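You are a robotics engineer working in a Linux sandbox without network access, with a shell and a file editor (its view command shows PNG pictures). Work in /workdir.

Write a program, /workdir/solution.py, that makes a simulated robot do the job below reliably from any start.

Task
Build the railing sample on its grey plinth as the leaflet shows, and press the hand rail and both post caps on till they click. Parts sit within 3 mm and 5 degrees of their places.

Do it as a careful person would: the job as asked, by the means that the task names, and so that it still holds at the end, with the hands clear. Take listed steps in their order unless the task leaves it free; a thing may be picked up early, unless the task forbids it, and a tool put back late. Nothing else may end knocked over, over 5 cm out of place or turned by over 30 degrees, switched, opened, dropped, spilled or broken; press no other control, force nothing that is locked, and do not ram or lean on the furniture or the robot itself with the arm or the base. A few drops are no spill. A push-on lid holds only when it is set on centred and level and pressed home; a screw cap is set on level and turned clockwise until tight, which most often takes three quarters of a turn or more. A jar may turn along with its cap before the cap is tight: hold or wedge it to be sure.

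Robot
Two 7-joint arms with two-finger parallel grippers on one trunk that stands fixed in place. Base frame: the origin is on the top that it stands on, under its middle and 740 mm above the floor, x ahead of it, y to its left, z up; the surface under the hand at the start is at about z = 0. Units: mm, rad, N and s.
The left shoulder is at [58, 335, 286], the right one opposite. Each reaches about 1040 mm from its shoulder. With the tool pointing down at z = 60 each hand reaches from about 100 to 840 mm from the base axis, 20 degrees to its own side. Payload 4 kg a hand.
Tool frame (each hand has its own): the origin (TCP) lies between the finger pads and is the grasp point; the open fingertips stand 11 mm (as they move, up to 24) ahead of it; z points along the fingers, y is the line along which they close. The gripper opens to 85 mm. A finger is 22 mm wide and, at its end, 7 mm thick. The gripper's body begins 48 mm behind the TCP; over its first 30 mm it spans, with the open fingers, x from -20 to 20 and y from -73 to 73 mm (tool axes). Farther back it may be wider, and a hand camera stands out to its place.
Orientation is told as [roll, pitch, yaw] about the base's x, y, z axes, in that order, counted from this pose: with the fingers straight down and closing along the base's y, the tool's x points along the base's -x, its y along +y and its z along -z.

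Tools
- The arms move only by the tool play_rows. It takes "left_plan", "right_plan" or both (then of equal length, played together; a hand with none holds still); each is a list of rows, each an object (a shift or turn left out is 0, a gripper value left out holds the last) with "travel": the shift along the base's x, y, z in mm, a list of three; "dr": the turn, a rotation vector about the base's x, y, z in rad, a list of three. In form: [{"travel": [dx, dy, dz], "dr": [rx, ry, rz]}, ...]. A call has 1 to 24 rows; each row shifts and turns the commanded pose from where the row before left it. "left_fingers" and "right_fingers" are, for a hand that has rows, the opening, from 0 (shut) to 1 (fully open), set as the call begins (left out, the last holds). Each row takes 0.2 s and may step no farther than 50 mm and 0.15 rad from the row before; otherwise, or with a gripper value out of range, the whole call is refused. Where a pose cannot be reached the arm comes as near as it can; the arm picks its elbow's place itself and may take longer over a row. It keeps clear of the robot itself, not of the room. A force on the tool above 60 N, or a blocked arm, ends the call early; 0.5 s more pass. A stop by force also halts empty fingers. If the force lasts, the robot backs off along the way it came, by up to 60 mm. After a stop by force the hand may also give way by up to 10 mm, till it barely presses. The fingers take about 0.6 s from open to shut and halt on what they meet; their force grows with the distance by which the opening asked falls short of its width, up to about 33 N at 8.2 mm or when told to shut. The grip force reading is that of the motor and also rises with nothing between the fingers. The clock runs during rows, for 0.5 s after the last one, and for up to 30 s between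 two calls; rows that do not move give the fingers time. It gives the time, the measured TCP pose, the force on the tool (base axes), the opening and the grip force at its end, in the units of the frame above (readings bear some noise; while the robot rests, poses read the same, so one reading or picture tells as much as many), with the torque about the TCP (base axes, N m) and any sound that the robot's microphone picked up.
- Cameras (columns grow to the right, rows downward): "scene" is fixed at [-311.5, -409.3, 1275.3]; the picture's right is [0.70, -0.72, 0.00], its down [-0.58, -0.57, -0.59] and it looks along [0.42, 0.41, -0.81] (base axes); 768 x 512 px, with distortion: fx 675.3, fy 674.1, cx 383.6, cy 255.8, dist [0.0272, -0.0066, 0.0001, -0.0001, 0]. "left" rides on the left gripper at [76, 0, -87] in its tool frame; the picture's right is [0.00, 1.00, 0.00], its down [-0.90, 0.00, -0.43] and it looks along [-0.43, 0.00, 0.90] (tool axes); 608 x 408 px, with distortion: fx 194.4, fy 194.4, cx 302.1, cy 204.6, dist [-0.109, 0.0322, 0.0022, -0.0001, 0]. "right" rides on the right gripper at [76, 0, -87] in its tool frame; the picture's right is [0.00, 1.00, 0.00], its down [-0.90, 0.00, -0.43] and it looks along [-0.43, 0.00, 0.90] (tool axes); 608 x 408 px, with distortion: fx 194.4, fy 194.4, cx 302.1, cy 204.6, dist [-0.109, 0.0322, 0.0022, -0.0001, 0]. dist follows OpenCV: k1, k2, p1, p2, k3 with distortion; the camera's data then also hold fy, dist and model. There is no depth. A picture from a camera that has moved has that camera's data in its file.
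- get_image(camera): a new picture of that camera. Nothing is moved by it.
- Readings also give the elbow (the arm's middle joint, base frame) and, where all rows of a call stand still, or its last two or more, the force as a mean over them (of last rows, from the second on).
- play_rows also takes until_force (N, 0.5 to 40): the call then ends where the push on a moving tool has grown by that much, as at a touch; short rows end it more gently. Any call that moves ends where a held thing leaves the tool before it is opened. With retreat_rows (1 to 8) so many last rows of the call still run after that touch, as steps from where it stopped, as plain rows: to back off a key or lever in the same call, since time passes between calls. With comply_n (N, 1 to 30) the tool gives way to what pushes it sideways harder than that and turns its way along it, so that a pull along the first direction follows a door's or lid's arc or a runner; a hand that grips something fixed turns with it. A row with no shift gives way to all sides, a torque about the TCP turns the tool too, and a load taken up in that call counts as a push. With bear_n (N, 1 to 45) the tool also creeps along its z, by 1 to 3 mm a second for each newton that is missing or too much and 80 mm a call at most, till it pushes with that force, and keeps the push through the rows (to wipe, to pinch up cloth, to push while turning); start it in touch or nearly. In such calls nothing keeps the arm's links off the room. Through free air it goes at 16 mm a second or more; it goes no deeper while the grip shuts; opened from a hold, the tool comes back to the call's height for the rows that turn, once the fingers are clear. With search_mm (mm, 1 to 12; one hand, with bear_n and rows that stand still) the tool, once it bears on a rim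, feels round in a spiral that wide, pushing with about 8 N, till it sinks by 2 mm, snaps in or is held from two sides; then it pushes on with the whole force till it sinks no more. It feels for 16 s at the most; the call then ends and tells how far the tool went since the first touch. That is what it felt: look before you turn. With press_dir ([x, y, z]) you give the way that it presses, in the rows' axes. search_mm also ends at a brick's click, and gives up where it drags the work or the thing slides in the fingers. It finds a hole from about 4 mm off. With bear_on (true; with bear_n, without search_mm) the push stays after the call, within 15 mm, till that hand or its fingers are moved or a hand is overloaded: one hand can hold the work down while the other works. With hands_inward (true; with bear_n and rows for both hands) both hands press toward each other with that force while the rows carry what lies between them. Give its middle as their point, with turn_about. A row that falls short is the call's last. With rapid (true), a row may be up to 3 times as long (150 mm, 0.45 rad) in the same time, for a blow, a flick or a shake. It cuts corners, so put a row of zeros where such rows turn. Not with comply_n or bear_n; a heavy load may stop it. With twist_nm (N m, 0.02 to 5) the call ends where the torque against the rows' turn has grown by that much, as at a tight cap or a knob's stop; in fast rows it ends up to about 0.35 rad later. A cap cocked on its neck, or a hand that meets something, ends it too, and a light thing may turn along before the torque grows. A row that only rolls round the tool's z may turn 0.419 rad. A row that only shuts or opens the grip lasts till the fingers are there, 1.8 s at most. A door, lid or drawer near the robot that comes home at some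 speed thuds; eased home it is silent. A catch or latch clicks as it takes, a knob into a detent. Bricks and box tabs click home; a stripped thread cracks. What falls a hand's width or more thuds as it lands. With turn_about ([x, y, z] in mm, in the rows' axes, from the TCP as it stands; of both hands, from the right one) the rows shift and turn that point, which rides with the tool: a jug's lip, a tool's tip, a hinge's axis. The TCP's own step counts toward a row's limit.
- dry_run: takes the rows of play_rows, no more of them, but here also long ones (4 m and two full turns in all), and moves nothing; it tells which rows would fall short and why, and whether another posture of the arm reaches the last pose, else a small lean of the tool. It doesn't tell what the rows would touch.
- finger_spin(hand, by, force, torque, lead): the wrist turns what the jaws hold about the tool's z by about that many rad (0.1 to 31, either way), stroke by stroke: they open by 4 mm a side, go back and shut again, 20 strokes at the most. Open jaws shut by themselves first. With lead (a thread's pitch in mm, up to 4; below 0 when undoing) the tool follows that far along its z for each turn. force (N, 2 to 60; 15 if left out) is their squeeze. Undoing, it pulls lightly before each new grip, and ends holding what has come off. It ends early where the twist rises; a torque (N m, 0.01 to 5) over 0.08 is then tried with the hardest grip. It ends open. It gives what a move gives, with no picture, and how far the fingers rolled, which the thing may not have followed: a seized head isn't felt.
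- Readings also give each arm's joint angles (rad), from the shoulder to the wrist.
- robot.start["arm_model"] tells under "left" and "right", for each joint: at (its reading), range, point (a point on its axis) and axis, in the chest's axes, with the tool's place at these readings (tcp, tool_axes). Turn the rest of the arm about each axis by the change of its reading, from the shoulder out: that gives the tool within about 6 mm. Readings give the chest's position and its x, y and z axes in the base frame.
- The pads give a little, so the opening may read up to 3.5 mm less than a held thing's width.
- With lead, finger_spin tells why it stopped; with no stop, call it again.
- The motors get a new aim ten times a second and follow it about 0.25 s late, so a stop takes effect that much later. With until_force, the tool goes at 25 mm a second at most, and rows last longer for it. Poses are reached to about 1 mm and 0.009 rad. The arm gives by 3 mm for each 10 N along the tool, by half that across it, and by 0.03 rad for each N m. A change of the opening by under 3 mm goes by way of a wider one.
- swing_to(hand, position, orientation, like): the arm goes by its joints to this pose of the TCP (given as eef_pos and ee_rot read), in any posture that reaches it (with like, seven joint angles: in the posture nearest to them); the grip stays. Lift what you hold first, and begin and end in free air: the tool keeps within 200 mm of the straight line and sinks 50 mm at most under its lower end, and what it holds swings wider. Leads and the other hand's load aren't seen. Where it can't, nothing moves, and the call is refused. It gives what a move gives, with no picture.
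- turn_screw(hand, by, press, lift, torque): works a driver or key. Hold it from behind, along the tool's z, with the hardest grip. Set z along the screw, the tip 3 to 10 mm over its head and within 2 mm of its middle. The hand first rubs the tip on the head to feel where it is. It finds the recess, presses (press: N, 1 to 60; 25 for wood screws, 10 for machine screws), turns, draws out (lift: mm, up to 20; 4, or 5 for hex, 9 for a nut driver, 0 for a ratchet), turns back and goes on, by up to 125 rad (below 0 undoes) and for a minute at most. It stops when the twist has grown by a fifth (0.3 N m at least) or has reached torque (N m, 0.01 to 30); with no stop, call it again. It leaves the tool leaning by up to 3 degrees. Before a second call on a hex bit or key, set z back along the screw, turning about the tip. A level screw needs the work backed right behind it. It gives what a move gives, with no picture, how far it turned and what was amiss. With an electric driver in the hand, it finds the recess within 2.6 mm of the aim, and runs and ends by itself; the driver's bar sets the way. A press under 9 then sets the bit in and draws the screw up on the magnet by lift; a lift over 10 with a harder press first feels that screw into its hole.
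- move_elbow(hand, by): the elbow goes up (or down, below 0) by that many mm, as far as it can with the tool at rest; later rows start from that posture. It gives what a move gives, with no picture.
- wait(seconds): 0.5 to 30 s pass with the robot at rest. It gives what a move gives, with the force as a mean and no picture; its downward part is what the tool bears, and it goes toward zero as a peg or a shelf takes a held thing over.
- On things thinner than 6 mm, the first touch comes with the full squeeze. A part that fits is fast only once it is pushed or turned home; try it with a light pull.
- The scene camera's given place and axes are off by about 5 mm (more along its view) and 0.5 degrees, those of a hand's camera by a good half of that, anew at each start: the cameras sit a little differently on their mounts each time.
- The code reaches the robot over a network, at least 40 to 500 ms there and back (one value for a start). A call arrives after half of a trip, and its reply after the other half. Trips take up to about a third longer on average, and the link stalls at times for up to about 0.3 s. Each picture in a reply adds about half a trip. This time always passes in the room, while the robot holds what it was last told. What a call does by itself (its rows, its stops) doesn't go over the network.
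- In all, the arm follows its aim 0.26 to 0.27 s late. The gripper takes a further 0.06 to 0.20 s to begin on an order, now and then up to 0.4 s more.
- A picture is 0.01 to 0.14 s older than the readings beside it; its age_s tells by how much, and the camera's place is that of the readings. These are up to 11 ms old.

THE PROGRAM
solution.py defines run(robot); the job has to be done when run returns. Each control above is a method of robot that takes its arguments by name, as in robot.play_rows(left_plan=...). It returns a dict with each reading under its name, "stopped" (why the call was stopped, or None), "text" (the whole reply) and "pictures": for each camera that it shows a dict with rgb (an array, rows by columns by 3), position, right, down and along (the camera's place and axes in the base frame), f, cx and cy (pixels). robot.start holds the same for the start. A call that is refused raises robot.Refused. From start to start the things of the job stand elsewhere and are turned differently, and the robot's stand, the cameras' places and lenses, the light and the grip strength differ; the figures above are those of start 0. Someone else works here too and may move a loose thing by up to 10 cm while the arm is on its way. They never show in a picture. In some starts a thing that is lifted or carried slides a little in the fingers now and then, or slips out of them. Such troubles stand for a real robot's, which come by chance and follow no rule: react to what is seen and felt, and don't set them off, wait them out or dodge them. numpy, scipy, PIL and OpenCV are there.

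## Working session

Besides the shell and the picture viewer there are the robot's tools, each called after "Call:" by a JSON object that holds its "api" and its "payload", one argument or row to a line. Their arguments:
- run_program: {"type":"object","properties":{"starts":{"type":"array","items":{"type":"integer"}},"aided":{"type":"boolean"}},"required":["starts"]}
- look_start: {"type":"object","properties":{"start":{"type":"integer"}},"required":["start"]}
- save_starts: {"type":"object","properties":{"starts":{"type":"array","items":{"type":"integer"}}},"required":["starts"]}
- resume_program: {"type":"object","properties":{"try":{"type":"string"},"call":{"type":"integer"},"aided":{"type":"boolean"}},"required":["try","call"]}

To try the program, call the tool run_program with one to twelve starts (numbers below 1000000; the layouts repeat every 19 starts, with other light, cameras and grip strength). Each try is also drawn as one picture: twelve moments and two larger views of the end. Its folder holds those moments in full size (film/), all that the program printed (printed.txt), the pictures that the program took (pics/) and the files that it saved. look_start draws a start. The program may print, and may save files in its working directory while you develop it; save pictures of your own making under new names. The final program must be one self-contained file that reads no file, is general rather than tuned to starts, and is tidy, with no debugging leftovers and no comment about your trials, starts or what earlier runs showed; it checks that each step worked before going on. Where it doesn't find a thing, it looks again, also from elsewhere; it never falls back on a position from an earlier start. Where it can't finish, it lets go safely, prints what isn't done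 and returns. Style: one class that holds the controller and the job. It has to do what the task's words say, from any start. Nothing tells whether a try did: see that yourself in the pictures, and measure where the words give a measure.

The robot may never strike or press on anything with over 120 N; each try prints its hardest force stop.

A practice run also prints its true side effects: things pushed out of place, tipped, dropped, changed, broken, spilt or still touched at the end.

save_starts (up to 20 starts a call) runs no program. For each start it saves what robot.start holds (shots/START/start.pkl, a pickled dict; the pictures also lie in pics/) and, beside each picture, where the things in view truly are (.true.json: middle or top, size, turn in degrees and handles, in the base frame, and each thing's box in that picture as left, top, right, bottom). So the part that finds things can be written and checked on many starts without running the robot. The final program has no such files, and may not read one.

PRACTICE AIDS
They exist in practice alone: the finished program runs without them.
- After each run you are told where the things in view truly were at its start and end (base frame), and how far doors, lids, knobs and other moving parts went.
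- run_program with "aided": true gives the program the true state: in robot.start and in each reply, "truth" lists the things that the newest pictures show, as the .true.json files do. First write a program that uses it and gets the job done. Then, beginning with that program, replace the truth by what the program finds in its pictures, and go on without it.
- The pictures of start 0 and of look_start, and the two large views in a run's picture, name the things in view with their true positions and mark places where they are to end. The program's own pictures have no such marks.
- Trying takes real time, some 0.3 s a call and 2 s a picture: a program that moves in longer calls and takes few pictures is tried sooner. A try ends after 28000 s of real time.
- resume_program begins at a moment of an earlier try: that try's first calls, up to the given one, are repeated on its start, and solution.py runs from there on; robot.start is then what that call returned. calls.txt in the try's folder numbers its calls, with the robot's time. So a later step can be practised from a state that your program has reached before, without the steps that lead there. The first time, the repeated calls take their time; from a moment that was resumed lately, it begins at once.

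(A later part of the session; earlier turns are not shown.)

```bash
cd /workdir; cat src/a_head.py src/b_shapes.py
```

```text
"""Build the railing sample on its plinth, in the order of the leaflet.

Every part is described by a small edge model.  The hand cameras find the parts by fitting these
models to their pictures; the arms then set them on with guarded, force-checked moves.
Lengths are in mm, angles in rad, forces in N, and poses are 4 x 4 matrices in the base frame.
"""
import collections
import contextlib
import functools
import heapq
import itertools
import math
from types import SimpleNamespace

import cv2
import numpy as np
from scipy import ndimage
from scipy.spatial.transform import Rotation

UP = np.array([0.0, 0.0, 1.0])
DOWN_AXES = np.diag([-1.0, 1.0, -1.0])
CORNERS = np.array(list(itertools.product((-1, 1), repeat=3)))
NO_BOXES = np.zeros((0, 15))
HANDS = ("left", "right")
OPEN = 85.0
CELL = 2.5  # the grid on which the table is searched
MARGIN = 15.0  # the gap that a moving hand keeps to everything else
CEILING = 400.0  # the height at which a hand is clear of all that is on the table

# The kit's measures: heights over the table for the plinth, over its own foot for a sleeve.
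PLINTH_TOP, POST_FOOT, PIN_TOP, STUB_TOP = 28.0, 32.0, 38.0, 125.5
LOWER_SHELF, UPPER_SHELF, SLEEVE_TOP, RACK_FLOOR = 20.0, 136.0, 190.0, 8.0
POST_X, PIN_X, HOLE_PITCH, RACK_PITCH = 150.0, 55.0, 30.8, 36.0

# How far a pose may be off in a fit: three deviations of shift and three of turn.
ON_TABLE = np.array([20, 20, 0.01, 1e-4, 1e-4, 0.3])
LEANING = np.array([20, 20, 10, 0.2, 0.2, 0.3])


class Trouble(Exception):
    """A step did not go as it should."""


# ---------------------------------------------------------------------------- poses

def unit(v):
    return v / (np.linalg.norm(v, axis=-1, keepdims=True) + 1e-12)


def turn(rotvec):
    return cv2.Rodrigues(np.asarray(rotvec, float))[0]


def turn_between(a, b):
    """The rotation vector, in the outer frame, that turns pose a to pose b."""
    return Rotation.from_matrix(b[:3, :3] @ a[:3, :3].T).as_rotvec()


def pose(place=(0, 0, 0), axes=None, yaw=0.0):
    out = np.eye(4)
    out[:3, :3] = turn(UP * yaw) if axes is None else axes
    out[:3, 3] = place
    return out


def inverse(p):
    return np.linalg.inv(p)


def apply(p, points):
    return np.asarray(points, float) @ p[:3, :3].T + p[:3, 3]


def nudged(p, shift=(0, 0, 0), rotvec=(0, 0, 0)):
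    """The pose shifted, and turned about its own origin, along the outer frame's axes."""
    return pose(p[:3, 3] + shift, turn(rotvec) @ p[:3, :3])


def raised(p, by):
    return nudged(p, UP * by)


def distance(a, b):
    return math.dist(a[:3, 3], b[:3, 3])


def yaw_of(p):
    return math.atan2(p[1, 0], p[0, 0])


def wrap(angle, period=2 * math.pi):
    return (angle + period / 2) % period - period / 2


# ---------------------------------------------------------------------------- models of the parts

def loft(levels, at=(0, 0), sides=4, hole=False, rings=None, upright=True):
    """Edges of an upright solid, or hole, given by its levels (z, half length, half width).

    An edge is (start, end, normal of one face, normal of the other, whether the surface is smooth there).
    """
    angles = (np.arange(sides) + 0.5) * 2 * math.pi / sides
    corners = np.c_[np.cos(angles), np.sin(angles)] * (math.sqrt(2) if sides == 4 else 1)
    loops = [np.c_[corners * (hx, hy) + at, np.full(sides, z)] for z, hx, hy in levels]
    walls = [unit(np.cross(np.roll(a, -1, 0) - a, b - a)) * (-1 if hole else 1) for a, b in zip(loops, loops[1:])]
    faces = [np.tile(-UP, (sides, 1))] + walls + [np.tile(UP, (sides, 1))]
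    edges = [(loops[k][i], loops[k][(i + 1) % sides], faces[k][i], faces[k + 1][i], False)
             for k in (range(len(loops)) if rings is None else rings) for i in range(sides)]
    if upright and not hole:
        edges += [(loops[k][i], loops[k + 1][i], wall[i - 1], wall[i], sides > 4)
                  for k, wall in enumerate(walls) for i in range(sides)]
    return edges


def slab(z0, z1, hx, hy=None, at=(0, 0)):
    """A box as a row of middle, half sizes and axes."""
    return [at[0], at[1], (z0 + z1) / 2, hx, hx if hy is None else hy, (z1 - z0) / 2, 1, 0, 0, 0, 1, 0, 0, 0, 1]


def placed(boxes, at):
    boxes = np.asarray(boxes, float)
    return np.c_[apply(at, boxes[:, :3]), boxes[:, 3:6], (at[:3, :3] @ boxes[:, 6:].reshape(-1, 3, 3)).reshape(-1, 9)]


def grown(boxes, by):
    return boxes + np.r_[0, 0, 0, by, by, by, np.zeros(9)]


def block(z0, z1, hx, hy=None, **more):
    hy = hx if hy is None else hy
    return loft([(z0, hx, hy), (z1, hx, hy)], **more)


def bore(z0, z1, radius, x=0.0, rings=(1,)):
    return block(z0, z1, radius, at=(x, 0), sides=12, hole=True, rings=rings)


def tube_walls(height, outer, inner):
    mid, half = (outer + inner) / 2, (outer - inner) / 2
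    return [slab(0, height, *sizes, at=at) for s in (-1, 1)
            for sizes, at in (((half, outer), (s * mid, 0)), ((outer, half), (0, s * mid)))]


def make_shape(edges, boxes, spacing, turns):
    """Points along the edges, the boxes that fill the part, and how many turns about z leave it alike."""
    points, tangents, normals, smooth, lengths = [], [], [], [], []
    for a, b, n1, n2, is_smooth in edges:
        length = np.linalg.norm(b - a)
        count = max(1, round(length / spacing))
        trim = min(1.0, length / 4)
        for s in trim + (np.arange(count) + 0.5) / count * (length - 2 * trim):
            points.append(a + (b - a) * s / length)
            tangents.append((b - a) / length)
            normals.append((n1, n2))
            smooth.append(is_smooth)
            lengths.append(length / count)
    boxes = np.array(boxes, float)
    inner = np.vstack([box[:3] + CORNERS / 2 * box[3:6] @ box[6:].reshape(3, 3).T for box in boxes])
    return SimpleNamespace(points=np.array(points), tangents=np.array(tangents), normals=np.array(normals),
                           smooth=np.array(smooth), lengths=np.array(lengths), boxes=boxes, inner=inner, turns=turns)


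def plinth_shape():
    edges, boxes = block(0, PLINTH_TOP, 199.4, 49.4), [slab(0, PLINTH_TOP, 199.4, 49.4)]
    for side in (-1, 1):
        post, pin = (side * POST_X, 0), (side * PIN_X, 0)
        edges += loft([(POST_FOOT, 17.3, 17.3), (119.4, 17.3, 17.3), (STUB_TOP, 13.6, 13.6)], at=post)
        edges += block(PLINTH_TOP, POST_FOOT, 20.8, at=post, upright=False)
        edges += loft([(PLINTH_TOP, 3.5, 3.5), (PIN_TOP - 2, 3.5, 3.5), (PIN_TOP, 1.9, 1.9)], at=pin, sides=12)
        boxes += [slab(PLINTH_TOP, 119.4, 17.3, at=post), slab(119.4, STUB_TOP, 13.6, at=post),
                  slab(PLINTH_TOP, PIN_TOP, 2.4, at=pin)]
    return make_shape(edges, boxes, 6, 2)


def sleeve_shape(tube=True):
    edges, boxes = [], []
    if tube:
        edges = block(0, SLEEVE_TOP, 21.9) + block(0, SLEEVE_TOP, 18.15, hole=True, rings=(1,))
        boxes = tube_walls(SLEEVE_TOP, 21.9, 18.15)
    for shelf in (LOWER_SHELF, UPPER_SHELF):
        edges += block(shelf - 4, shelf + 12, 7, 18, at=(29, 0), rings=(0,))
        boxes += [slab(shelf - 4, shelf, 7, 18, at=(29, 0))]
        boxes += [slab(shelf, shelf + 12, 7, 1.2, at=(29, side * 16.8)) for side in (-1, 1)]
    return make_shape(edges, boxes, 5, 1)


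def rail_shape(height):
    holes = [edge for k in range(-3, 4) for edge in bore(0, height, 7.7, k * HOLE_PITCH)]
    return make_shape(block(0, height, 127, 14) + holes, [slab(0, height, 127, 14)], 6, 2)


def part_shapes():
    card = pose((0, 0, 135), turn((0, -math.pi / 3, 0)))
    card_edges = [(apply(card, a), apply(card, b), card[:3, :3] @ n1, card[:3, :3] @ n2, False)
                  for a, b, n1, n2, _ in block(-2, 0, 150, 210, rings=(1,), upright=False)]
    return {
        "plinth": plinth_shape(),
        "leaflet": make_shape(card_edges, placed([slab(-160, 0, 150, 210)], card), 12, 1),
        "rack": make_shape(block(0, 30, 128.2, 25.6), [slab(0, 30, 128.2, 25.6)], 6, 2),
        "sleeve": sleeve_shape(),
        "bottom rail": rail_shape(27),
        "top rail": rail_shape(18),
        "hand rail": make_shape(block(14, 21.2, 126, 21) + block(0, 14, 112, 17.5, rings=(0,)),
                                [slab(14, 21.2, 126, 21), slab(0, 14, 112, 17.5)], 6, 2),
        "light": make_shape(block(0, 12, 17.2, rings=(0,)) + block(12, 34, 21.8) + block(34, 41, 12.3),
                            [slab(0, 12, 17.2), slab(12, 34, 21.8), slab(34, 41, 12.3)], 4, 4),
        "cap": make_shape(loft([(0, 26.9, 26.9), (13.5, 26.9, 26.9), (25.5, 4.2, 4.2)]),
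                          [slab(0, 13.5, 26.9), slab(13.5, 19.5, 15), slab(19.5, 25.5, 4.2)], 4, 4),
        "skirt": make_shape(block(0, 18, 27.9) + block(0, 18, 22.9, hole=True), tube_walls(18, 27.9, 22.9), 4, 4),
        "block": make_shape(block(0, 24, 11) + bore(0, 24, 4.3, rings=(0, 1)), [slab(0, 24, 11)], 3, 4),
        "baluster": make_shape(loft([(0, 4.8, 4.8), (3, 6.9, 6.9), (123, 6.9, 6.9), (126, 4.8, 4.8)], sides=16),
                               [slab(0, 124, 6.4, 2.6), slab(0, 124, 2.6, 6.4), slab(0, 126, 4.8)], 6, 12),
    }


SHAPES = part_shapes()


def finger_reach(opening):
    """How far the fingertips stand ahead of the TCP."""
    return math.sqrt(57.5 ** 2 - (opening / 2 - 5.5) ** 2) - 33


def finger_boxes(opening):
    """The fingers and their links in the tool's frame."""
    tip, gap = finger_reach(opening), opening / 2
    boxes = [slab(-95, -46, 20, 62 + 11 * opening / 85)]
    for back, front, thick, wide in ((14, 0, 8, 11), (28, 14, 11, 11), (38, 28, 17, 13), (tip + 46, 38, 31, 19)):
        boxes += [slab(tip - back, tip - front, wide, thick / 2, at=(0, s * (gap + thick / 2))) for s in (-1, 1)]
    return np.array(boxes)


# How many there are of each, and its colour in a picture in which the table reads 100, 100, 100.
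KIT = {"plinth": (1, (133, 112, 117)), "leaflet": (1, (195, 166, 176)), "hand rail": (1, (83, 52, 43)),
       "bottom rail": (1, (164, 140, 147)), "top rail": (1, (101, 88, 93)), "rack": (1, (140, 101, 77)),
       "sleeve": (2, (150, 126, 126)), "light": (2, (123, 100, 89)), "skirt": (2, (172, 150, 160)),
       "cap": (2, (228, 195, 206)), "block": (2, (196, 170, 182)), "baluster": (7, (45, 38, 38))}


def new_thing(kind, at, doubt=ON_TABLE):
    return SimpleNamespace(kind=kind, shape=SHAPES[kind], pose=at, doubt=doubt, doubt_axes=np.eye(3), built=False)


def changed(thing, **changes):
    return SimpleNamespace(**{**vars(thing), **changes})


def boxes_of(things):
    return np.vstack([NO_BOXES] + [placed(thing.shape.boxes, thing.pose) for thing in things])


def joined(things):
    """One thing made of all these, in the frame of the first."""
    frames = [inverse(things[0].pose) @ thing.pose for thing in things]
    parts = [(apply(frame, shape.points), shape.tangents @ frame[:3, :3].T, shape.normals @ frame[:3, :3].T,
              shape.smooth, shape.lengths, placed(shape.boxes, frame), apply(frame, shape.inner))
             for frame, shape in zip(frames, (thing.shape for thing in things))]
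    names = ("points", "tangents", "normals", "smooth", "lengths", "boxes", "inner")
    return changed(things[0], shape=SimpleNamespace(**dict(zip(names, map(np.concatenate, zip(*parts))))))


def corners_of(boxes):
    return boxes[:, None, :3] + CORNERS * boxes[:, None, 3:6] @ boxes[:, 6:].reshape(-1, 3, 3).transpose(0, 2, 1)


def heights_of(boxes):
    """The lowest and the highest point of the boxes."""
    heights = corners_of(boxes)[..., 2]
    return heights.min(), heights.max()


@functools.cache
def symmetries(kind):
    """The changes of a part's frame that leave the part as it is."""
    shape = SHAPES[kind]
    turns = [pose(yaw=k * 2 * math.pi / shape.turns) for k in range(shape.turns)]
    flip = pose(UP * heights_of(shape.boxes)[1], DOWN_AXES)
    return turns + [flip @ each for each in turns if kind in ("skirt", "block", "baluster")]


def resting(kind, axes):
    """The part turned like this, with its lowest point on the table and its middle over the origin."""
    points = SHAPES[kind].points @ axes.T
    return pose(np.r_[-(points.min(0) + points.max(0))[:2] / 2, -points[:, 2].min()], axes)


@functools.cache
def fallen_poses(kind):
    """The other ways than upright in which a part can rest on a flat top."""
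    quarter = math.pi / 2
    tilts = {"sleeve": [(quarter, 0), (-quarter, 0), (0, quarter), (0, -quarter)], "baluster": [(0, quarter)],
             "block": [(0, quarter)], "skirt": [(0, quarter)], "light": [(0, quarter), (0, math.pi)],
             "cap": [(0, quarter), (0, math.pi - 0.49), (0, math.pi)], "bottom rail": [(quarter, 0)],
             "top rail": [(quarter, 0)], "hand rail": [(math.pi, 0)]}
    return [resting(kind, turn((*tilt, 0))) for tilt in tilts.get(kind, [])]


@functools.cache
def leaning_poses(kind):
    """The ways in which a part can lean on something, in steps that move its ends by about a finger's width."""
    step = min(0.35, 32 / np.ptp(SHAPES[kind].points, axis=0).max())
    last = {"sleeve": 2.2, "light": math.pi, "cap": math.pi}.get(kind, 0.7 if "rail" in kind else math.pi / 2)
    axes = [(0, 1, 0), (0, -1, 0), (1, 0, 0), (-1, 0, 0)][:4 if kind == "sleeve" else kind in HOLDS]
    return [resting(kind, turn(np.multiply(axis, tilt))) for axis in axes for tilt in np.arange(step, last, step)]


# How each part is held: the width between the fingers, and how low on the part the fingertips may reach.
HOLDS = {"skirt": (56, 4), "block": (22, 8), "sleeve": (44, 156), "bottom rail": (28, 6), "baluster": (14, 93),
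         "top rail": (28, 3), "hand rail": (42, 5), "light": (44, 16), "cap": (54, 2.5)}

# The leaflet's steps: the part, what it is set on, its seats there (x, z, yaw), and the heights over
# a seat at which it has to find its way into, onto or between something.
STEPS = [("skirt", "plinth", [(-POST_X, PLINTH_TOP, 0), (POST_X, PLINTH_TOP, 0)], (98, 4)),
         ("block", "plinth", [(-PIN_X, PLINTH_TOP, 0), (PIN_X, PLINTH_TOP, 0)], (10,)),
         ("sleeve", "plinth", [(-POST_X, POST_FOOT, 0), (POST_X, POST_FOOT, math.pi)], (94, 14)),
         ("bottom rail", "plinth", [(0, POST_FOOT + LOWER_SHELF, 0)], (12,)),
         ("baluster", "bottom rail", [(k * HOLE_PITCH, 5, 0) for k in range(-3, 4)], (22,)),
         ("top rail", "plinth", [(0, POST_FOOT + UPPER_SHELF, 0)], (54, 15)),
         ("hand rail", "top rail", [(0, 8, 0)], (32, 10)),
         ("light", "sleeve", [(0, SLEEVE_TOP - 12, 0)], (12,)),
         ("cap", "light", [(0, 34, 0)], (7,))]
SNAPPING = ("hand rail", "cap")


def grasp_pose(kind, pitch, offset):
    """The tool's pose in the part's frame, pitched about the line on which the fingers close."""
    width, lowest = HOLDS[kind]
    axes = turn((0, pitch, 0)) @ DOWN_AXES
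    tip = np.array([offset + 6 * axes[0, 2], 0, lowest + 11 * abs(math.sin(pitch))])
    return pose(tip - finger_reach(width - 2) * axes[:, 2], axes)


@functools.cache
def grasps_of(kind, upright):
    """The ways to hold a part, as (cost, grasp); a positive pitch raises the camera's side."""
    styles = [(pitch, 0) for pitch in (0, 0.2, 0.4, 0.6, 0.8)]
    if kind == "skirt":
        styles += [(0.5, 16), (0.6, 12), (0.7, 7)]
    if "rail" in kind:
        styles += [(pitch, offset) for pitch in (0, 0.3) for offset in (-50, -25, 25, 50)]
    elif not upright:
        styles = [(pitch, max(0, 6 * math.sin(pitch) + 11 * abs(math.cos(pitch)) + 2.6 - HOLDS[kind][0] / 2))
                  for pitch in np.arange(0.4, 2.8, 0.195)]
    styles = {(pitch * (6 - side) + abs(offset) / 20, side * pitch, side * offset)
              for pitch, offset in styles for side in (1, -1)}
    return [(cost, pose(yaw=quarter * math.pi / 2) @ grasp_pose(kind, pitch, offset))
            for cost, pitch, offset in sorted(styles) for quarter in range(0, 4, 2 if "rail" in kind else 1)]


def headroom(kind):
    """The gap under a carried part: more than it can slide in the fingers."""
    return max(22, heights_of(SHAPES[kind].boxes)[1] - HOLDS[kind][1] + 3)


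def final_seat(kind, host, offset, entries):
    """A part's place, with its ways in as (height, yaw): the bottom rail turns in under the upper brackets."""
    ways = [[(entries[0] + headroom(kind), 0)]]
    if kind == "bottom rail":
        ways = [[(195, yaw), (24, yaw), (24, 0)] for yaw in (0.4, -0.4)]
    return SimpleNamespace(host=host, offset=offset, pose=host.pose @ offset, entries=entries, ways=ways)


def spare_seat(kind, at):
    """A place on the table for the time being."""
    return SimpleNamespace(host=None, pose=at, ways=[[(headroom(kind), 0)]])


def middle_of(thing):
    return apply(thing.pose, UP * heights_of(thing.shape.boxes)[1] / 2)


def over_seat(seat, height, yaw=0.0):
    return nudged(seat.pose, UP * height, UP * yaw)


def poses_between(poses, step):
    """Poses along the straight lines that join these."""
    out = [poses[0]]
    for a, b in zip(poses, poses[1:]):
        shift, spin = b[:3, 3] - a[:3, 3], turn_between(a, b)
        count = int(max(np.linalg.norm(shift), 150 * np.linalg.norm(spin)) / step) + 1
        out += [nudged(a, shift * k / count, spin * k / count) for k in range(1, count + 1)]
    return out
```

```bash
cd /workdir; cat src/d_find.py
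```

```text
# ---------------------------------------------------------------------------- finding things on the table

def camera_pose(picture):
    left, _, right = np.linalg.svd(np.c_[picture["right"], picture["down"], picture["along"]])
    return pose(picture["position"], left @ right)


def table_colour(rgb):
    """The table is the greenest thing in any picture of the work."""
    colours = cv2.blur(rgb, (5, 5))[::3, ::3].reshape(-1, 3).astype(float)
    greenness = colours[:, 1] / (colours[:, 0] + 0.3 * colours[:, 2] + 20)
    return np.median(colours[greenness > np.percentile(greenness, 85)], axis=0)


def is_table(colours):
    red, green, blue = np.moveaxis(colours, -1, 0) + 1
    return (green > 38) & (green < 170) & (red / green < 1.2 - green / 1000) & (np.abs(blue / green - 0.96) < 0.17)


def measure_room(views):
    """How far the table goes ahead and to the left, and the boxes of the table and of the walls that stand there."""
    grid = np.mgrid[0:1500:4, -600:1500:4, 0:1].reshape(3, -1).T.astype(float)
    green = []
    for view in views:
        pixels, local, inside = project(view, grid)
        patches = ndimage.label(ndimage.binary_opening(is_table(cv2.blur(view.image, (3, 3))), np.ones((5, 5))))[0]
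        mask = ((np.bincount(patches.ravel()) > 600)[patches] & (patches > 0)).astype(np.float32)
        sharp = np.linalg.norm(local, axis=1) < 4 * view.focal[0]
        green.append(grid[inside & sharp & (look_up(mask, pixels) > 0.5)])
    far_x, far_y = np.percentile(np.vstack(green)[:, :2], 99.9, axis=0)
    return far_x, far_y, np.array([slab(-100, 0, 2000), slab(0, 1500, 50, 2000, at=(far_x + 50, 0)),
                                   slab(0, 1500, 2000, 50, at=(0, far_y + 50))])


def unblocked(view, solid, flat=()):
    """The pixels that show neither the robot, nor one of the solid things, nor an edge of one of the flat ones."""
    height, width = view.image.shape[:2]
    pixels = np.mgrid[2.5:height:6, 2.5:width:6][::-1].transpose(1, 2, 0)
    matrix = np.array([[view.focal[0], 0, view.centre[0]], [0, view.focal[1], view.centre[1]], [0, 0, 1]])
    rays = cv2.undistortPoints(pixels.reshape(-1, 1, 2), matrix, view.dist)[:, 0]
    far = apply(view.camera, np.c_[rays, np.ones(len(rays))] * 3000)
    boxes = np.vstack([view.own_boxes, grown(boxes_of(solid), 4)])
    blocked = np.concatenate([hidden(view.camera[:3, 3], part, boxes) for part in np.array_split(far, 8)])
    mask = cv2.resize(1 - blocked.reshape(pixels.shape[:2]).astype(np.float32), (width, height)) > 0.9
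    mask, boxes = cv2.erode(mask.astype(np.float32), np.ones((5, 5))), boxes_of(flat)
    for thing in flat:
        for pixel in visible_edges(view, thing, boxes).pixels:
            cv2.circle(mask, np.round(pixel).astype(int).tolist(), 3, 0, -1)
    return mask


def search_area(low, high):
    """A grid over the table: its first corner, and its numbers of rows and columns."""
    return (*low, *(4 * np.ceil((np.subtract(high, low)) / (4 * CELL)).astype(int)))


def uncovered(area, boxes):
    """The grid's cells that lie under none of the boxes."""
    mask = np.ones(area[2:], np.uint8)
    for corners in corners_of(boxes)[..., :2]:
        cv2.fillConvexPoly(mask, cv2.convexHull(np.round((corners - area[:2]) / CELL).astype(np.int32)[:, ::-1]), 0)
    return mask > 0


def plan_view(view, area, z):
    """The picture as it lies on the level plane at height z, and how sharply it shows each cell."""
    x0, y0, rows, columns = area
    coarse = (np.mgrid[0:rows // 4, 0:columns // 4].transpose(1, 2, 0) * 4 + 1.5) * CELL + (x0, y0)
    points = np.dstack([coarse, np.full(coarse.shape[:2], z)])
    pixels, local, inside = project(view, points)
    distance = np.linalg.norm(local, axis=-1)
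    sharpness = (view.focal[0] / distance) ** 2 * np.maximum(view.camera[2, 3] - z, 0) / distance
    weight = inside * np.minimum(sharpness, 1) ** 2
    grid = cv2.resize(pixels.astype(np.float32), (columns, rows))
    weight = cv2.resize(cv2.erode(weight.astype(np.float32), np.ones((2, 2))), (columns, rows))
    image, shown = (cv2.remap(picture, grid, None, cv2.INTER_LINEAR) for picture in (view.image, view.open))
    return image, weight * shown


def plan_maps(views, area, z):
    """What the views agree on at height z: edges (cosine and sine of twice their bearing), bare table, black."""
    total, weights = np.zeros((4, *area[2:]), np.float32), 1e-4
    for view in views:
        image, weight = plan_view(view, area, z)
        gx, gy = (cv2.Sobel(image, cv2.CV_32F, dx, 1 - dx, scale=1 / (8 * CELL)) for dx in (0, 1))
        xx, yy, xy = (cv2.transform(product, np.ones((1, 3))) for product in (gx * gx, gy * gy, gx * gy))
        scale = 1 / (cv2.dilate(xx + yy, np.ones((3, 3))) + 15)
        total += np.array([(xx - yy) * scale, 2 * xy * scale, is_table(image), image[..., 1] < 50]) * weight
        weights = weights + weight
    return np.array([cv2.GaussianBlur(part / weights, (0, 0), 0.7) for part in total])


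def evenly(points, count):
    return points[np.unique(np.linspace(0, len(points) - 1, count).astype(int))]


def template(shape, rest):
    """Points on the edges that show from above with their bearings, points in the body, and points round it."""
    points, tangents, boxes = apply(rest, shape.points), shape.tangents @ rest[:3, :3].T, placed(shape.boxes, rest)
    facing = (shape.normals @ rest[:3, :3].T)[..., 2]
    keep = np.where(shape.smooth, facing[:, 0] * facing[:, 1] < 0, facing.max(1) > 0.3) & (np.abs(tangents[:, 2]) < 0.9)
    keep &= ~hidden(UP * 5000, points, boxes)
    edges = np.c_[points, np.arctan2(tangents[:, 1], tangents[:, 0]) + math.pi / 2][keep]
    low = points[points[:, 2] < points[:, 2].min() + 25, :2]
    half, middle = np.ptp(low, axis=0) / 2 + 7, (low.max(0) + low.min(0)) / 2
    steps = np.linspace(-0.8, 0.8, 5)
    ring = np.array([point for s in steps for e in (-1, 1) for point in ((s, e), (e, s))]) * half + middle
    return evenly(edges, 60), evenly(apply(rest, shape.inner), 21), np.c_[ring, np.zeros(len(ring))]


def likely_places(kind, rest, maps_at, area, free, yaws, count):
    """The places on the table, with a yaw in the given range, that match the plan maps best, as (score, place)."""
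    edges, body, ring = template(SHAPES[kind], rest)
    points = np.vstack([edges[:, :3], body, ring])
    levels = np.where(points[:, 2] < 45, np.round(points[:, 2] / 4.5) * 4.5, np.round(points[:, 2] / 9) * 9)
    radius = np.linalg.norm(points[:, :2], axis=1).max()
    pad = int(radius / CELL) + 2
    maps = {z: np.pad(maps_at(z), ((0, 0), (pad, pad), (pad, pad))) for z in set(levels)}
    x0, y0, rows, columns = area
    factors = np.zeros((len(points), 4))
    factors[len(edges):-len(ring), 2:] = np.array([-1, kind == "baluster"]) / len(body)
    factors[-len(ring):, 2] = 0.4 / len(ring)
    best, best_yaw = np.zeros((2, rows, columns), np.float32)
    for yaw in np.linspace(*yaws, int((yaws[1] - yaws[0]) * radius / 5) + 2, endpoint=False):
        bearings = 2 * (edges[:, 3] + yaw)
        factors[:len(edges), :2] = np.c_[np.cos(bearings), np.sin(bearings)] / len(edges)
        cells = np.round((points @ turn(UP * yaw).T)[:, :2] / CELL).astype(int) + pad
        score = np.zeros((rows, columns), np.float32)
        for n, channel in zip(*np.nonzero(factors)):
            i, j = cells[n]
            cv2.scaleAdd(maps[levels[n]][channel, i:i + rows, j:j + columns], factors[n, channel], score, score)
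        best_yaw[score > best] = yaw
        np.maximum(best, score, best)
    best *= free
    peaks = np.argwhere((best == ndimage.maximum_filter(best, 9)) & (best > 0.1))
    peaks = sorted(peaks, key=lambda cell: -best[tuple(cell)])[:count]
    return [(best[i, j], pose((x0 + i * CELL, y0 + j * CELL, 0), yaw=best_yaw[i, j])) for i, j in peaks]


def evidence(thing, views, others):
    """How well the pictures bear a pose out.

    Gives how much of the part could be seen, the share of its edges that are there (support),
    that less the share through which the table shows (presence), and that less a wrong colour (merit).
    """
    boxes = boxes_of([thing, *others])
    inner = apply(thing.pose, thing.shape.inner)
    found, seen, colours, trust = 0.0, 1e-6, [np.zeros((1, 3))], [np.full(1, 1e-9)]
    for view in views:
        edges = visible_edges(view, thing, boxes)
        if len(edges.points) < 4:
            continue
        offset, strength = match_edges(view, edges, 3)
        weight = edges.weight * np.where(edges.outline, 1, 0.5) * (view.focal[0] / edges.range).clip(0, 1)
        found += weight @ (np.exp(-(offset / 1.3) ** 2) * np.clip(strength / 6 - 0.3, 0, 1))
        seen += weight.sum()
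        pixels, local, shown = project(view, inner)
        if shown.any():
            around = np.vstack([boxes[len(thing.shape.boxes):], view.own_boxes])
            shown[shown] = ~hidden(view.camera[:3, 3], inner[shown], around)
            colours.append(look_up(view.image, pixels[shown]))
            trust.append((view.focal[0] / local[shown, 2]).clip(0, 1) ** 2)
    colours, trust = np.vstack(colours), np.concatenate(trust)
    colour = np.average(colours, axis=0, weights=trust) + 1
    red, green, blue = np.log(colour / KIT[thing.kind][1])
    tint = math.hypot((red - green) / 0.07, (blue - green) / 0.09)
    off_colour = math.hypot(green / 0.35, 0 if thing.kind == "baluster" else tint)  # glossy black takes any tint
    presence = found / seen - 0.5 * np.average(is_table(colours), weights=trust)
    return SimpleNamespace(seen=seen, support=found / seen, presence=presence,
                           merit=presence - 0.15 * max(off_colour - 1.5, 0))


def lookalikes(thing, count):
    """Poses that a picture could take for that of a long thing: the same, shifted along its length."""
    extent = np.ptp(thing.shape.points, axis=0)
    along = np.eye(3)[extent.argmax()] * HOLE_PITCH / 4
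    return [thing.pose @ pose(k * along) for k in range(-count, count + 1) if k and extent.max() > 200]


def turned_to_brackets(sleeve, views, others):
    """That quarter turn of a standing sleeve's pose at which the views show its brackets."""
    brackets = changed(sleeve_shape(tube=False), boxes=sleeve.shape.boxes)
    return max((sleeve.pose @ pose(yaw=quarter * math.pi / 2) for quarter in range(4)),
               key=lambda at: evidence(changed(sleeve, shape=brackets, pose=at), views, others).presence)


def landmarks(view, thing, others):
    """Where the view shows a held part's edges, weighted by how well each would show a downward slide."""
    edges = visible_edges(view, thing, boxes_of([thing, *others]))
    if len(edges.points) < 4:
        return None
    offset, strength = match_edges(view, edges, 3)
    weight = edges.weight * np.abs(edges.gradient[:, 2]) * np.clip(strength / 6 - 0.3, 0, 1) / (1 + edges.outline)
    return changed(edges, pixels=edges.pixels + edges.normals * offset[:, None], weight=weight)


def still_there(view, marks):
    """The share of the landmarks that a later view of the same camera shows on the same pixels."""
    offset, strength = match_edges(view, marks, 2.5)
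    there = np.exp(-(offset / 1.2) ** 2) * np.clip(strength / 3 - 0.3, 0, 1)
    return marks.weight @ there / (marks.weight.sum() + 0.1)


def clutter_boxes(views, area, free):
    """Boxes over all that stands on the free cells, as high as no view shows bare table through it."""
    top, standing = np.zeros(area[2:]), free
    for z, above in ((3, 30), (30, 60), (60, 110), (110, 180), (180, 290)):
        plans = [plan_view(view, area, z) for view in views]
        if z == 3:
            standing = standing & np.any([weight > 0.002 for _, weight in plans], axis=0)
        bare = np.any([ndimage.binary_erosion(is_table(image)) & (weight > 0) for image, weight in plans], axis=0)
        standing = ndimage.binary_opening(standing & ~bare, np.ones((5, 5)))
        top[standing] = above
    boxes = []
    for i, j in itertools.product(range(0, area[2], 24), range(0, area[3], 24)):
        cells = np.argwhere(top[i:i + 24, j:j + 24]) + (i, j)
        if len(cells):
            half, middle = (np.ptp(cells, axis=0) + 1) * CELL / 2, (cells.max(0) + cells.min(0)) * CELL / 2 + area[:2]
            boxes.append(slab(0, top[i:i + 24, j:j + 24].max(), *half, at=middle))
    return np.reshape(boxes, (-1, 15))
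```

```bash
cd /workdir; cat src/c_vision.py src/g_seeing.py
```

```text
# ---------------------------------------------------------------------------- fitting models to pictures

def project(view, points):
    """Pixels of base-frame points, the points in the camera's frame, and which are in the picture."""
    local = (points - view.camera[:3, 3]) @ view.camera[:3, :3]
    flat = local[..., :2] / np.maximum(local[..., 2:], 1.0)
    x, y = flat[..., 0], flat[..., 1]
    r2 = np.minimum(x * x + y * y, 9.0)
    k1, k2, p1, p2, k3 = view.dist
    gain = 1 + r2 * (k1 + r2 * (k2 + r2 * k3))
    bent = np.stack([x * gain + 2 * p1 * x * y + p2 * (r2 + 2 * x * x),
                     y * gain + 2 * p2 * x * y + p1 * (r2 + 2 * y * y)], -1)
    pixels = bent * view.focal + view.centre
    size = np.array(view.image.shape[1::-1])
    inside = (local[..., 2] > 20) & (pixels > 4).all(-1) & (pixels < size - 5).all(-1)
    return pixels, local, inside


def look_up(image, pixels):
    """Interpolated picture values at an array of pixels."""
    shape = pixels.shape[:-1]
    count = int(np.prod(shape))
    grid = np.zeros((count // 1024 + 1, 1024, 2), np.float32)
    grid.reshape(-1, 2)[:count] = pixels.reshape(-1, 2)
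    values = cv2.remap(image, grid, None, cv2.INTER_LINEAR, borderMode=cv2.BORDER_REPLICATE)
    return values.reshape((-1,) + image.shape[2:])[:count].reshape(shape + image.shape[2:])


def hidden(eye, points, boxes):
    """Which points lie behind one of the boxes as seen from the eye."""
    rays = points - eye
    lengths = np.linalg.norm(rays, axis=1)
    rays = rays / lengths[:, None]
    middle = unit(rays.mean(0))
    to_box = boxes[:, :3] - eye
    distance = np.linalg.norm(to_box, axis=1)
    radius = np.linalg.norm(boxes[:, 3:6], axis=1)
    spread = math.acos(min(1.0, (rays @ middle).min())) + np.arcsin(np.minimum(radius / distance, 1))
    near = (np.arccos(np.clip(unit(to_box) @ middle, -1, 1)) < spread) | (distance < radius)
    boxes = boxes[near & (distance - radius < lengths.max())]
    axes = boxes[:, 6:].reshape(-1, 3, 3)
    origin = np.einsum("bi,bij->bj", eye - boxes[:, :3], axes)[:, None]
    rate = 1 / (rays @ axes + 1e-9)
    half = np.maximum(boxes[:, None, 3:6] - 0.15, 0.01) * np.abs(rate)
    enter = (-origin * rate - half).max(-1)
    leave = (-origin * rate + half).min(-1)
    return ((enter < leave) & (leave > 0) & (enter < lengths - 0.8)).any(0)


def visible_edges(view, thing, boxes):
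    """The model's edge points that the view should show, with their normals in the picture."""
    shape, axes, eye = thing.shape, thing.pose[:3, :3], view.camera[:3, 3]
    to_eye = unit(apply(inverse(thing.pose), eye) - shape.points)
    facing = np.einsum("nfk,nk->nf", shape.normals, to_eye)
    outline = facing[:, 0] * facing[:, 1] < 0
    keep = np.flatnonzero(outline | (~shape.smooth & (facing.min(1) > 0)))
    points = apply(thing.pose, shape.points[keep])
    pixels, local, seen = project(view, points)
    if seen.any():
        seen[seen] = ~hidden(eye, points[seen], np.vstack([boxes, view.own_boxes]))
    keep, points, pixels, local = keep[seen], points[seen], pixels[seen], local[seen]
    slopes = np.stack([project(view, points + 0.1 * step)[0] - pixels for step in np.eye(3)], -1) * 10
    along = np.einsum("nij,nj->ni", slopes, shape.tangents[keep] @ axes.T)
    normals = unit(along[:, ::-1] * [1, -1])
    length = np.linalg.norm(along, axis=1) * shape.lengths[keep]
    return SimpleNamespace(index=keep, points=points, pixels=pixels, normals=normals, outline=outline[keep],
                           gradient=np.einsum("ni,nij->nj", normals, slopes),
                           weight=np.minimum(length / 4, 1.0), range=local[:, 2])


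def match_edges(view, edges, reach):
    """For each edge point the offset along its normal to the picture's edge, and that edge's strength."""
    steps = np.arange(-reach - 1.5, reach + 1.6, 0.5)
    line = edges.pixels[:, None] + edges.normals[:, None] * steps[:, None]
    side = edges.normals[:, None, ::-1] * [1.3, -1.3]
    profile = sum(look_up(view.image, line + k * side) for k in (-1, 0, 1)) / 3
    redness = 450 * (profile[..., :1] - profile[..., 1:2]) / (profile.sum(-1, keepdims=True) + 60)  # blind to shadows
    profile = np.concatenate([profile, redness], -1)
    change = np.linalg.norm(profile[:, 3:] - profile[:, :-3], axis=-1) / 1.5
    places = (steps[3:] + steps[:-3]) / 2
    inner = change[:, 1:-1]
    peak = (inner >= change[:, :-2]) & (inner > change[:, 2:])
    merit = peak * np.sqrt(inner) * np.exp(-0.5 * (places[1:-1] / (0.7 * reach)) ** 2)
    best, rows = merit.argmax(1) + 1, np.arange(len(change))
    before, top, after = (change[rows, best + k] for k in (-1, 0, 1))
    fine = 0.25 * (before - after) / np.minimum(before - 2 * top + after, -1e-6)
    return places[best] + np.clip(fine, -0.5, 0.5), top * peak[rows, best - 1]


def edge_weights(edges, offset, strength, reach):
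    """Trust in each match: low for faint edges, far ones, and ones that crowd another model edge."""
    across, along = (np.abs(way @ edges.pixels.T - (way * edges.pixels).sum(1, keepdims=True))
                     for way in (edges.normals, edges.normals[:, ::-1] * [1, -1]))
    rival = (across > 0.7) & (across < 3) & (along < 3) & (np.abs(edges.normals @ edges.normals.T) > 0.9)
    return (edges.weight * np.clip((strength - 1.5) / 8, 0, 1) * np.where(rival.any(1), 0.3, 1.0)
            / (1 + (offset / (0.3 * reach)) ** 2) ** 2)


def refine(things, views, others=(), reaches=(6, 4, 2.5, 2), mounts=None):
    """Fit the things' poses to the views.

    thing.doubt holds the prior's deviations: three of shift and three of turn, along thing.doubt_axes.
    Each view may be a little off.  With mounts, the cameras' seats on the hands are fitted too.
    """
    size = 6 * (len(things) + len(views) + len(HANDS))
    prior = np.zeros((size, size))
    for i, thing in enumerate(things):
        axes = np.kron(np.eye(2), thing.doubt_axes)
        prior[6 * i:6 * i + 6, 6 * i:6 * i + 6] = axes @ np.diag(np.power(thing.doubt, -2.0)) @ axes.T
    seat = np.array([2.5, 2.5, 5, 0.005, 0.005, 0.005]) * (1 if mounts else 1e-3)
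    rest = np.r_[np.tile(np.repeat((0.3, 0.001), 3), len(views)), np.tile(seat, len(HANDS))]
    prior[6 * len(things):, 6 * len(things):] = np.diag(rest ** -2.0)
    total, earlier = np.zeros((2, size))
    if mounts:
        earlier[-12:] = np.ravel([(mounts[hand][:3, 3], turn_between(np.eye(4), mounts[hand])) for hand in HANDS])
    first = [view.camera for view in views]
    for reach in reaches:
        boxes = boxes_of([*things, *others])
        normal, pull = prior.copy(), -prior @ (total + earlier)
        for j, view in enumerate(views):
            for i, thing in enumerate(things):
                edges = visible_edges(view, thing, boxes)
                if len(edges.points) < 4:
                    continue
                span = max(2.0, reach * min(1.0, 200 / edges.range.mean()))
                offset, strength = match_edges(view, edges, span)
                weight = edge_weights(edges, offset, strength, span) * 2
                grad, axes = edges.gradient, view.camera[:3, :3]
                by_camera = -np.c_[grad @ axes, np.cross(edges.points - view.camera[:3, 3], grad) @ axes]
                rows = np.c_[grad, np.cross(edges.points - thing.pose[:3, 3], grad), by_camera, by_camera]
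                slots = [i, len(things) + j, len(things) + len(views) + (view.hand == "right")]
                at = (6 * np.array(slots)[:, None] + np.arange(6)).ravel()
                normal[np.ix_(at, at)] += rows.T @ (rows * weight[:, None])
                pull[at] += rows.T @ (weight * offset)
        step = np.linalg.solve(normal, pull)
        total += step
        for thing, move in zip(things, step.reshape(-1, 6)):
            thing.pose = nudged(thing.pose, move[:3], move[3:])
        shifts = [pose(move[:3], turn(move[3:])) for move in total.reshape(-1, 6)[len(things):]]
        seats = dict(zip(HANDS, shifts[len(views):]))
        for view, camera, shift in zip(views, first, shifts):
            view.camera = camera @ seats.get(view.hand, np.eye(4)) @ shift
    for view, camera in zip(views, first):
        view.camera = camera @ seats.get(view.hand, np.eye(4))
    for hand in mounts or ():
        mounts[hand] = mounts[hand] @ seats[hand]


    # ------------------------------------------------------------------------ looking

    def view_of(self, name, picture):
        """A picture with its colours scaled so that the table reads 100 in each, and all about its camera."""
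        image = picture["rgb"] * (100 / self.white[name])
        table = image[::2, ::2][is_table(image[::2, ::2])]
        if len(table) > 1500:
            image *= 100 / np.median(table, axis=0)
        robot = [MAST] + [self.robot_boxes(hand) for hand in HANDS if hand != name]
        if name in HANDS:
            robot += [self.base[name], arm_boxes(self.shoulder[name], self.angles(name))[:1],
                      placed(finger_boxes(self.state[name + "_width"]), self.tool(name))]
        return SimpleNamespace(hand=name, camera=camera_pose(picture) @ self.mounts.get(name, np.eye(4)),
                               image=image.astype(np.float32), own_boxes=np.vstack(robot), dist=picture["dist"],
                               focal=np.array([picture["f"], picture["fy"]]),
                               centre=np.array([picture["cx"], picture["cy"]]))

    def snap(self, camera):
        return self.view_of(camera, self.call("get_image", camera=camera)["pictures"][camera])

    def overlook(self, hand, spot, roll, height):
        """A free posture with the hand upright and its camera about over the spot."""
        shoulder, options = self.shoulder[hand], []
        for yaw, dx, dy in itertools.product(np.arange(12) * math.pi / 6, (0, -50, 50), (0, -50, 50, -100, 100)):
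            tool = pose((spot[0] + dx, spot[1] + dy, height), turn(UP * yaw) @ DOWN_AXES)
            tool[:2, 3] -= (tool[:3, :3] @ self.camera_seat[:3, 3])[:2]
            angles = arm_angles(shoulder, tool)
            if angles is not None:
                options.append((math.hypot(dx, dy) + 50 * abs(angles[6] - roll), angles))
        carried, obstacles = self.carried(hand), self.obstacles(hand)
        for _, angles in sorted(options, key=lambda option: option[0]):
            if self.gap(hand, [angles], carried, obstacles) > MARGIN:
                return angles
        return None

    def sweep(self, middle, columns, height):
        """Take pictures from above, along two lines across the table round y = middle."""
        left_end = min(middle + 480, self.far_y - 130)
        lines = np.arange(left_end, left_end - 1000, -230)
        views = []
        for hand in HANDS:
            mine = [y for y in lines if (y > -60) == (hand == "left")]
            if mine:
                self.park(other_hand(hand))
            mine = mine if hand == "right" else mine[::-1]
            for x, roll, ys in zip(columns, (1.3, -1.3), (mine, mine[::-1])):
                for y in ys:
                    angles = self.overlook(hand, (x, y), roll if hand == "left" else -roll, height)
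                    if angles is not None and self.route(hand, angles):
                        self.travel(hand, angles)
                        views.append(self.snap(hand))
        return views

    def guesses(self, kind, rests, maps_at, area, free, count, doubt=ON_TABLE):
        """Things of this kind at the places, and in those of the resting poses, that match the plan maps best."""
        ranked = []
        for rest in rests:
            upright, lying = abs(rest[2, 2]) > 0.999, abs(rest[2, 2]) < 0.001
            period = 2 * math.pi / (SHAPES[kind].turns if upright else 1)
            alike = 1 if kind != "sleeve" else 4 if upright else 2 if lying else 1
            yaws = (-0.5, 0.5) if kind == "leaflet" else (0, period / alike)
            ranked += [(score, [place @ pose(yaw=k * period / alike) @ rest for k in range(alike)])
                       for score, place in likely_places(kind, rest, maps_at, area, free, yaws, count)]
        ranked = sorted(ranked, key=lambda pair: -pair[0])[:count * min(len(rests), 3)]
        return [new_thing(kind, at, doubt) for _, poses in ranked for at in poses]

    def fallen_guesses(self, kind, maps_at, area, count):
        """Guesses at a part that may have come to rest anyhow: on the table, on the plinth, in a hole or a seat."""
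        things, floors = [], [(0, np.ones(area[2:], bool))]
        floors += [(PLINTH_TOP, ~uncovered(area, grown(boxes_of([plinth]), 20))) for plinth in self.all_of("plinth")]
        for level, free in floors if kind in HOLDS else floors[:1]:
            for rests, doubt in (([np.eye(4)] + fallen_poses(kind), ON_TABLE), (leaning_poses(kind), LEANING)):
                things += self.guesses(kind, [raised(rest, level) for rest in rests], maps_at, area, free, count, doubt)
        things += [new_thing(kind, hole) for hole in self.rack_holes() if kind == "baluster"]
        return things + [new_thing(kind, over_seat(seat, height), LEANING / 3)
                         for seat in self.open_seats(kind) for height in (0, *seat.entries)]

    def rack_holes(self):
        return [rack.pose @ pose((k * RACK_PITCH, 0, RACK_FLOOR)) for rack in self.all_of("rack") for k in range(-3, 4)]

    def weigh(self, thing, views, others):
        """Fit a thing to the views that are nearest to it, and tell how well they bear it out."""
        near = sorted(views, key=lambda view: distance(view.camera, thing.pose))[:7]
        refine([thing], near, others)
        if thing.kind in ("sleeve", "leaflet") and 0.2 < evidence(thing, near, others).merit < 0.7:
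            refine([thing], near, others, reaches=(14, 14, 14, 10, 10, 8, 6, 4, 2.5, 2))
        return evidence(thing, near, others)

    def find(self, kinds, views, area, least=0.45, fallen=False):
        """Search the area for the missing things of these kinds, and add those that the views bear out."""
        flat = [thing for thing in self.things if fallen and thing.kind not in ("leaflet", "sleeve", "baluster")]
        for view in views:
            view.open = unblocked(view, self.others(*flat), flat)
        maps_at = functools.cache(lambda z: plan_maps(views, area, z))
        for kind in [kind for kind in kinds if kind in self.missing()]:
            count, free = KIT[kind][0] - len(self.all_of(kind)) + 3, uncovered(area, grown(boxes_of(self.things), 6))
            things = (self.fallen_guesses(kind, maps_at, area, count) if fallen
                      else self.guesses(kind, [np.eye(4)], maps_at, area, free, count))
            merits = []
            for thing in things:
                proof = self.weigh(thing, views, self.things)
                merits.append(proof.merit * (proof.seen > 12) - self.misgivings(thing))
            for merit, thing in sorted(zip(merits, things), key=lambda pair: -pair[0]):
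                if kind in self.missing() and merit > least and self.has_room(thing):
                    self.take_in(thing, views)

    def misgivings(self, thing):
        """What speaks against a guess: that it leans, the more if on nothing, or that it proved wrong before."""
        unpropped = thing.doubt is LEANING and clearance(boxes_of([thing]), self.standing(thing)) > 8
        mirages = sum(distance(thing.pose, at) < 8 for at in self.mirages)
        return 0.06 * (thing.doubt is not ON_TABLE) + 0.12 * unpropped + 0.1 * mirages

    def take_in(self, thing, views):
        """Add a thing to the list, in the best of the poses that look much like its own."""
        trials = [thing] + [changed(thing, pose=at) for at in lookalikes(thing, 4)]
        thing = max(trials, key=lambda trial: self.weigh(trial, views, self.things).presence)
        if thing.kind == "sleeve" and thing.pose[2, 2] > 0.9:
            thing.pose = turned_to_brackets(thing, views, self.things)
        self.things.append(thing)
        boxes = boxes_of([thing])
        self.clutter = self.clutter[[box[3] > 100 or clearance(box[None], boxes) > 5 for box in self.clutter]]

    def has_room(self, thing):
        """Whether a thing can be where it seems to be, given all the others."""
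        holders = ("rack", "bottom rail") if thing.kind == "baluster" and thing.pose[2, 2] > 0.99 else ()
        boxes = boxes_of([other for other in self.things if other.kind not in holders])
        return (clearance(boxes_of([thing]), np.vstack([boxes, MAST])) > (-20 if self.seat_of(thing) else -5)
                and apply(thing.pose, thing.shape.points)[:, 2].min() > -5
                and all(distance(thing.pose, twin.pose) > 12 for twin in self.all_of(thing.kind)))

    def calibrate(self, views):
        """Fit all that is known so far together with the cameras' seats on the hands."""
        if self.things:
            refine(self.things, views, reaches=(18, 18, 14, 14, 10, 10, 8, 6, 4, 3, 2), mounts=self.mounts)

    def missing(self):
        return [kind for kind, (count, _) in KIT.items() if len(self.all_of(kind)) < count]

    def all_found(self):
        return set(self.missing()) <= {"leaflet"}

    def survey(self):
        """Look the table over until every part is found, then map whatever else stands on it."""
        for hand in HANDS:
            self.slide(hand, raised(self.tool(hand), max(1, 360 - self.tool(hand)[2, 3])))
        views, middle = [view for view in self.views if view.hand in HANDS], self.far_y - 500
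        for columns, shift in (((200, 470), 0), ((120, 350), -115), ((280, 560), -230)):
            views += self.sweep(middle + shift, columns, 330)
            self.far_x, self.far_y, self.room = measure_room(views)
            area = search_area((-60, middle + shift - 700), (self.far_x, self.far_y))
            self.things = []
            self.find(["plinth", "leaflet"], views, area, least=0.3)
            for kinds in (["hand rail", "bottom rail", "top rail", "rack", "light", "skirt", "cap"], ["top rail"]):
                self.calibrate(views)
                self.find(kinds, views, area)
            self.find(["block"], views, area)
            self.find(["sleeve"], views, area)
            self.things += [new_thing("baluster", hole) for hole in self.rack_holes()]
            self.calibrate(views)
            if self.all_found():
                break
        if not self.all_of("plinth"):
            raise Trouble("the plinth is not to be found")
        for view in views:
            view.open = unblocked(view, self.things)
        known = np.vstack([boxes_of(self.things), *self.base.values(), MAST[:3], self.room[1:]])
        self.clutter = np.vstack([clutter_boxes(views, area, uncovered(area, grown(known, 12))),
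                                  slab(0, 290, 2000, 500, at=(0, area[1] - 500))])

    def lose(self, thing, since=None):
        """Strike a thing off the list, and note that it has to be looked for along its way."""
        self.things = self.others(thing)
        since = thing.pose if since is None else since
        self.doubtful += list(np.linspace(thing.pose[:2, 3], since[:2, 3], int(distance(thing.pose, since) / 60) + 1))

    def look_again(self):
        """Look the doubtful spots over, and then farther and farther round them, till all is accounted for."""
        spots, views = np.array(self.doubtful), []
        self.searches += 1
        grid = spots[0] + (np.mgrid[-8:8, -10:10].reshape(2, -1).T + (self.searches / 2) % 1) * 150
        grid = grid[(grid[:, 0] > -20) & (grid[:, 0] < self.far_x) & (grid[:, 1] < self.far_y - 40)]
        apart = np.linalg.norm(grid[:, None] - spots, axis=-1).min(1)
        for near, far, least in ((-1, 155, 0.67), (155, 280, 0.62), (280, 430, 0.57)):
            stations = list(grid[(apart > near) & (apart <= far)])
            for hand in (self.hand, other_hand(self.hand)):
                views += self.visit(hand, stations)
            area = search_area(np.maximum(spots.min(0) - far - 50, (-60, -2000)),
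                               np.minimum(spots.max(0) + far + 50, (self.far_x, self.far_y)))
            self.find_build(views)
            for thing in self.others(*self.built(), *self.all_of("leaflet")):
                if np.linalg.norm(spots - thing.pose[:2, 3], axis=1).min() < far + 50:
                    before, proof = thing.pose, self.weigh(thing, views, self.others(thing))
                    if proof.seen <= 12 or proof.presence < 0.5:
                        thing.pose = before
                    if proof.seen > 12 and proof.presence < 0.35:
                        self.things = self.others(thing)
            self.find([kind for kind in KIT if kind != "leaflet"], views, area,
                      max(0.45, least - 0.05 * self.searches), fallen=True)
            if self.all_found():
                self.doubtful, self.searches = [], 0
                return
        if self.searches < 3:
            raise Trouble("not to be found: " + ", ".join(self.missing()))

    def find_build(self, views):
        """Find the plinth again with all that is built on it, if the views show that it has moved."""
        whole, others = joined(self.built()), self.others(*self.built())
        trials = [changed(whole)]
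        proofs = [self.weigh(trials[0], views, others)]
        if proofs[0].seen < 40:
            return
        if proofs[0].support < 0.55:
            area = search_area(whole.pose[:2, 3] - 320, whole.pose[:2, 3] + 320)
            for view in views:
                view.open = unblocked(view, others)
            yaws, maps_at = yaw_of(whole.pose) + np.array([-0.8, 0.8]), lambda z: plan_maps(views, area, z)
            places = likely_places("plinth", np.eye(4), maps_at, area, 1, yaws, 4)
            trials += [changed(whole, pose=at) for _, at in places]
            proofs += [self.weigh(trial, views, others) for trial in trials[1:]]
        self.shift_build(trials[np.argmax([proof.support for proof in proofs])].pose)

    def visit(self, hand, stations):
        """Take pictures from over those of the stations that suit this hand, and strike them off."""
        side, views = 1 if hand == "left" else -1, []
        todo = [spot for spot in stations if side * spot[1] > -260 and math.dist(spot, self.shoulder[hand][:2]) < 760]
        while todo:
            spot = min(todo, key=lambda spot: math.dist(spot, self.tool(hand)[:2, 3]))
            todo = [other for other in todo if other is not spot]
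            self.park(other_hand(hand))
            angles = self.overlook(hand, spot, self.angles(hand)[6], 290)
            if angles is not None and self.route(hand, angles):
                self.travel(hand, angles)
                views.append(self.snap(hand))
                stations[:] = [other for other in stations if other is not spot]
        return views

    def past_load(self, view):
        """The view, with what the hand holds counted among the things that block it."""
        return changed(view, own_boxes=np.vstack([view.own_boxes, boxes_of([self.held] if self.held else [])]))

    def sight(self, thing, others, enough, view):
        """The view, or another that shows more of a thing if it shows too little; the hand steps aside for that."""
        hand, start = self.hand, self.aim[self.hand]
        carried, obstacles = self.carried(hand), self.obstacles(hand)
        views = [view]
        for step in ((0, 70, -20), (0, -70, -20), (-60, 0, -20), (60, 0, -20), (0, 0, -70)):
            if evidence(thing, views[-1:], others).seen > enough:
                break
            path = [raised(start, 20), nudged(start, np.r_[(start[:3, :3] @ step)[:2], -step[2]])]
            chain = self.postures(hand, poses_between(path, 15))
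            if chain and self.gap(hand, chain, carried, obstacles) > 8 and self.follow(hand, path):
                views.append(self.past_load(self.snap(hand)))
                self.follow(hand, [path[0], start])
        return max(views, key=lambda view: evidence(thing, [view], others).seen)

    def fit(self, thing, view, doubt, others, axes=np.eye(3), reaches=(6, 4, 2.5, 2), starts=None):
        """The pose of a thing in a fresh view, or None if the view does not show it about where it should be."""
        if starts is None:
            starts = [nudged(thing.pose, side * 4 * axes[:, k]) for k in range(3) if doubt[k] >= 4 for side in (-1, 1)]
            starts += lookalikes(thing, 12) if doubt is ON_TABLE else []
        best, highest = None, 0.42
        for start in [thing.pose] + starts:
            trial = changed(thing, pose=start, doubt=np.array(doubt), doubt_axes=axes)
            refine([trial], [view], others, reaches)
            proof = evidence(trial, [view], others)
            merit = (proof.support + proof.presence) / 2 - 0.04 * (start is not thing.pose)
            if merit > highest and proof.seen > 4:
                best, highest = trial.pose, merit
        return best

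    def built(self):
        """The plinth and all that is built on it."""
        return self.all_of("plinth") + [thing for thing in self.things if thing.built]

    def shift_build(self, plinth_pose):
        change = plinth_pose @ inverse(self.built()[0].pose)
        for thing in self.built():
            thing.pose = change @ thing.pose

    def follow_build(self, view, thorough=False):
        """See where the plinth stands now: close to where it was, or else by a better look; tell if it took that."""
        whole, others, view = joined(self.built()), self.others(*self.built(), self.held), self.past_load(view)
        found = self.fit(whole, view, (1.5, 1.5, 0.3, 0.001, 0.001, 0.004), others, reaches=(4, 2.5, 2))
        thorough |= found is None or evidence(changed(whole, pose=found), [view], others).support < 0.6
        if thorough:
            found = self.fit(whole, self.sight(whole, others, 130, view), (4, 4, 0.3, 0.001, 0.001, 0.02), others)
        if found is None:
            self.doubtful.append(whole.pose[:2, 3])
            raise Trouble("the plinth is not where it was")
        self.shift_build(found)
        return thorough
```

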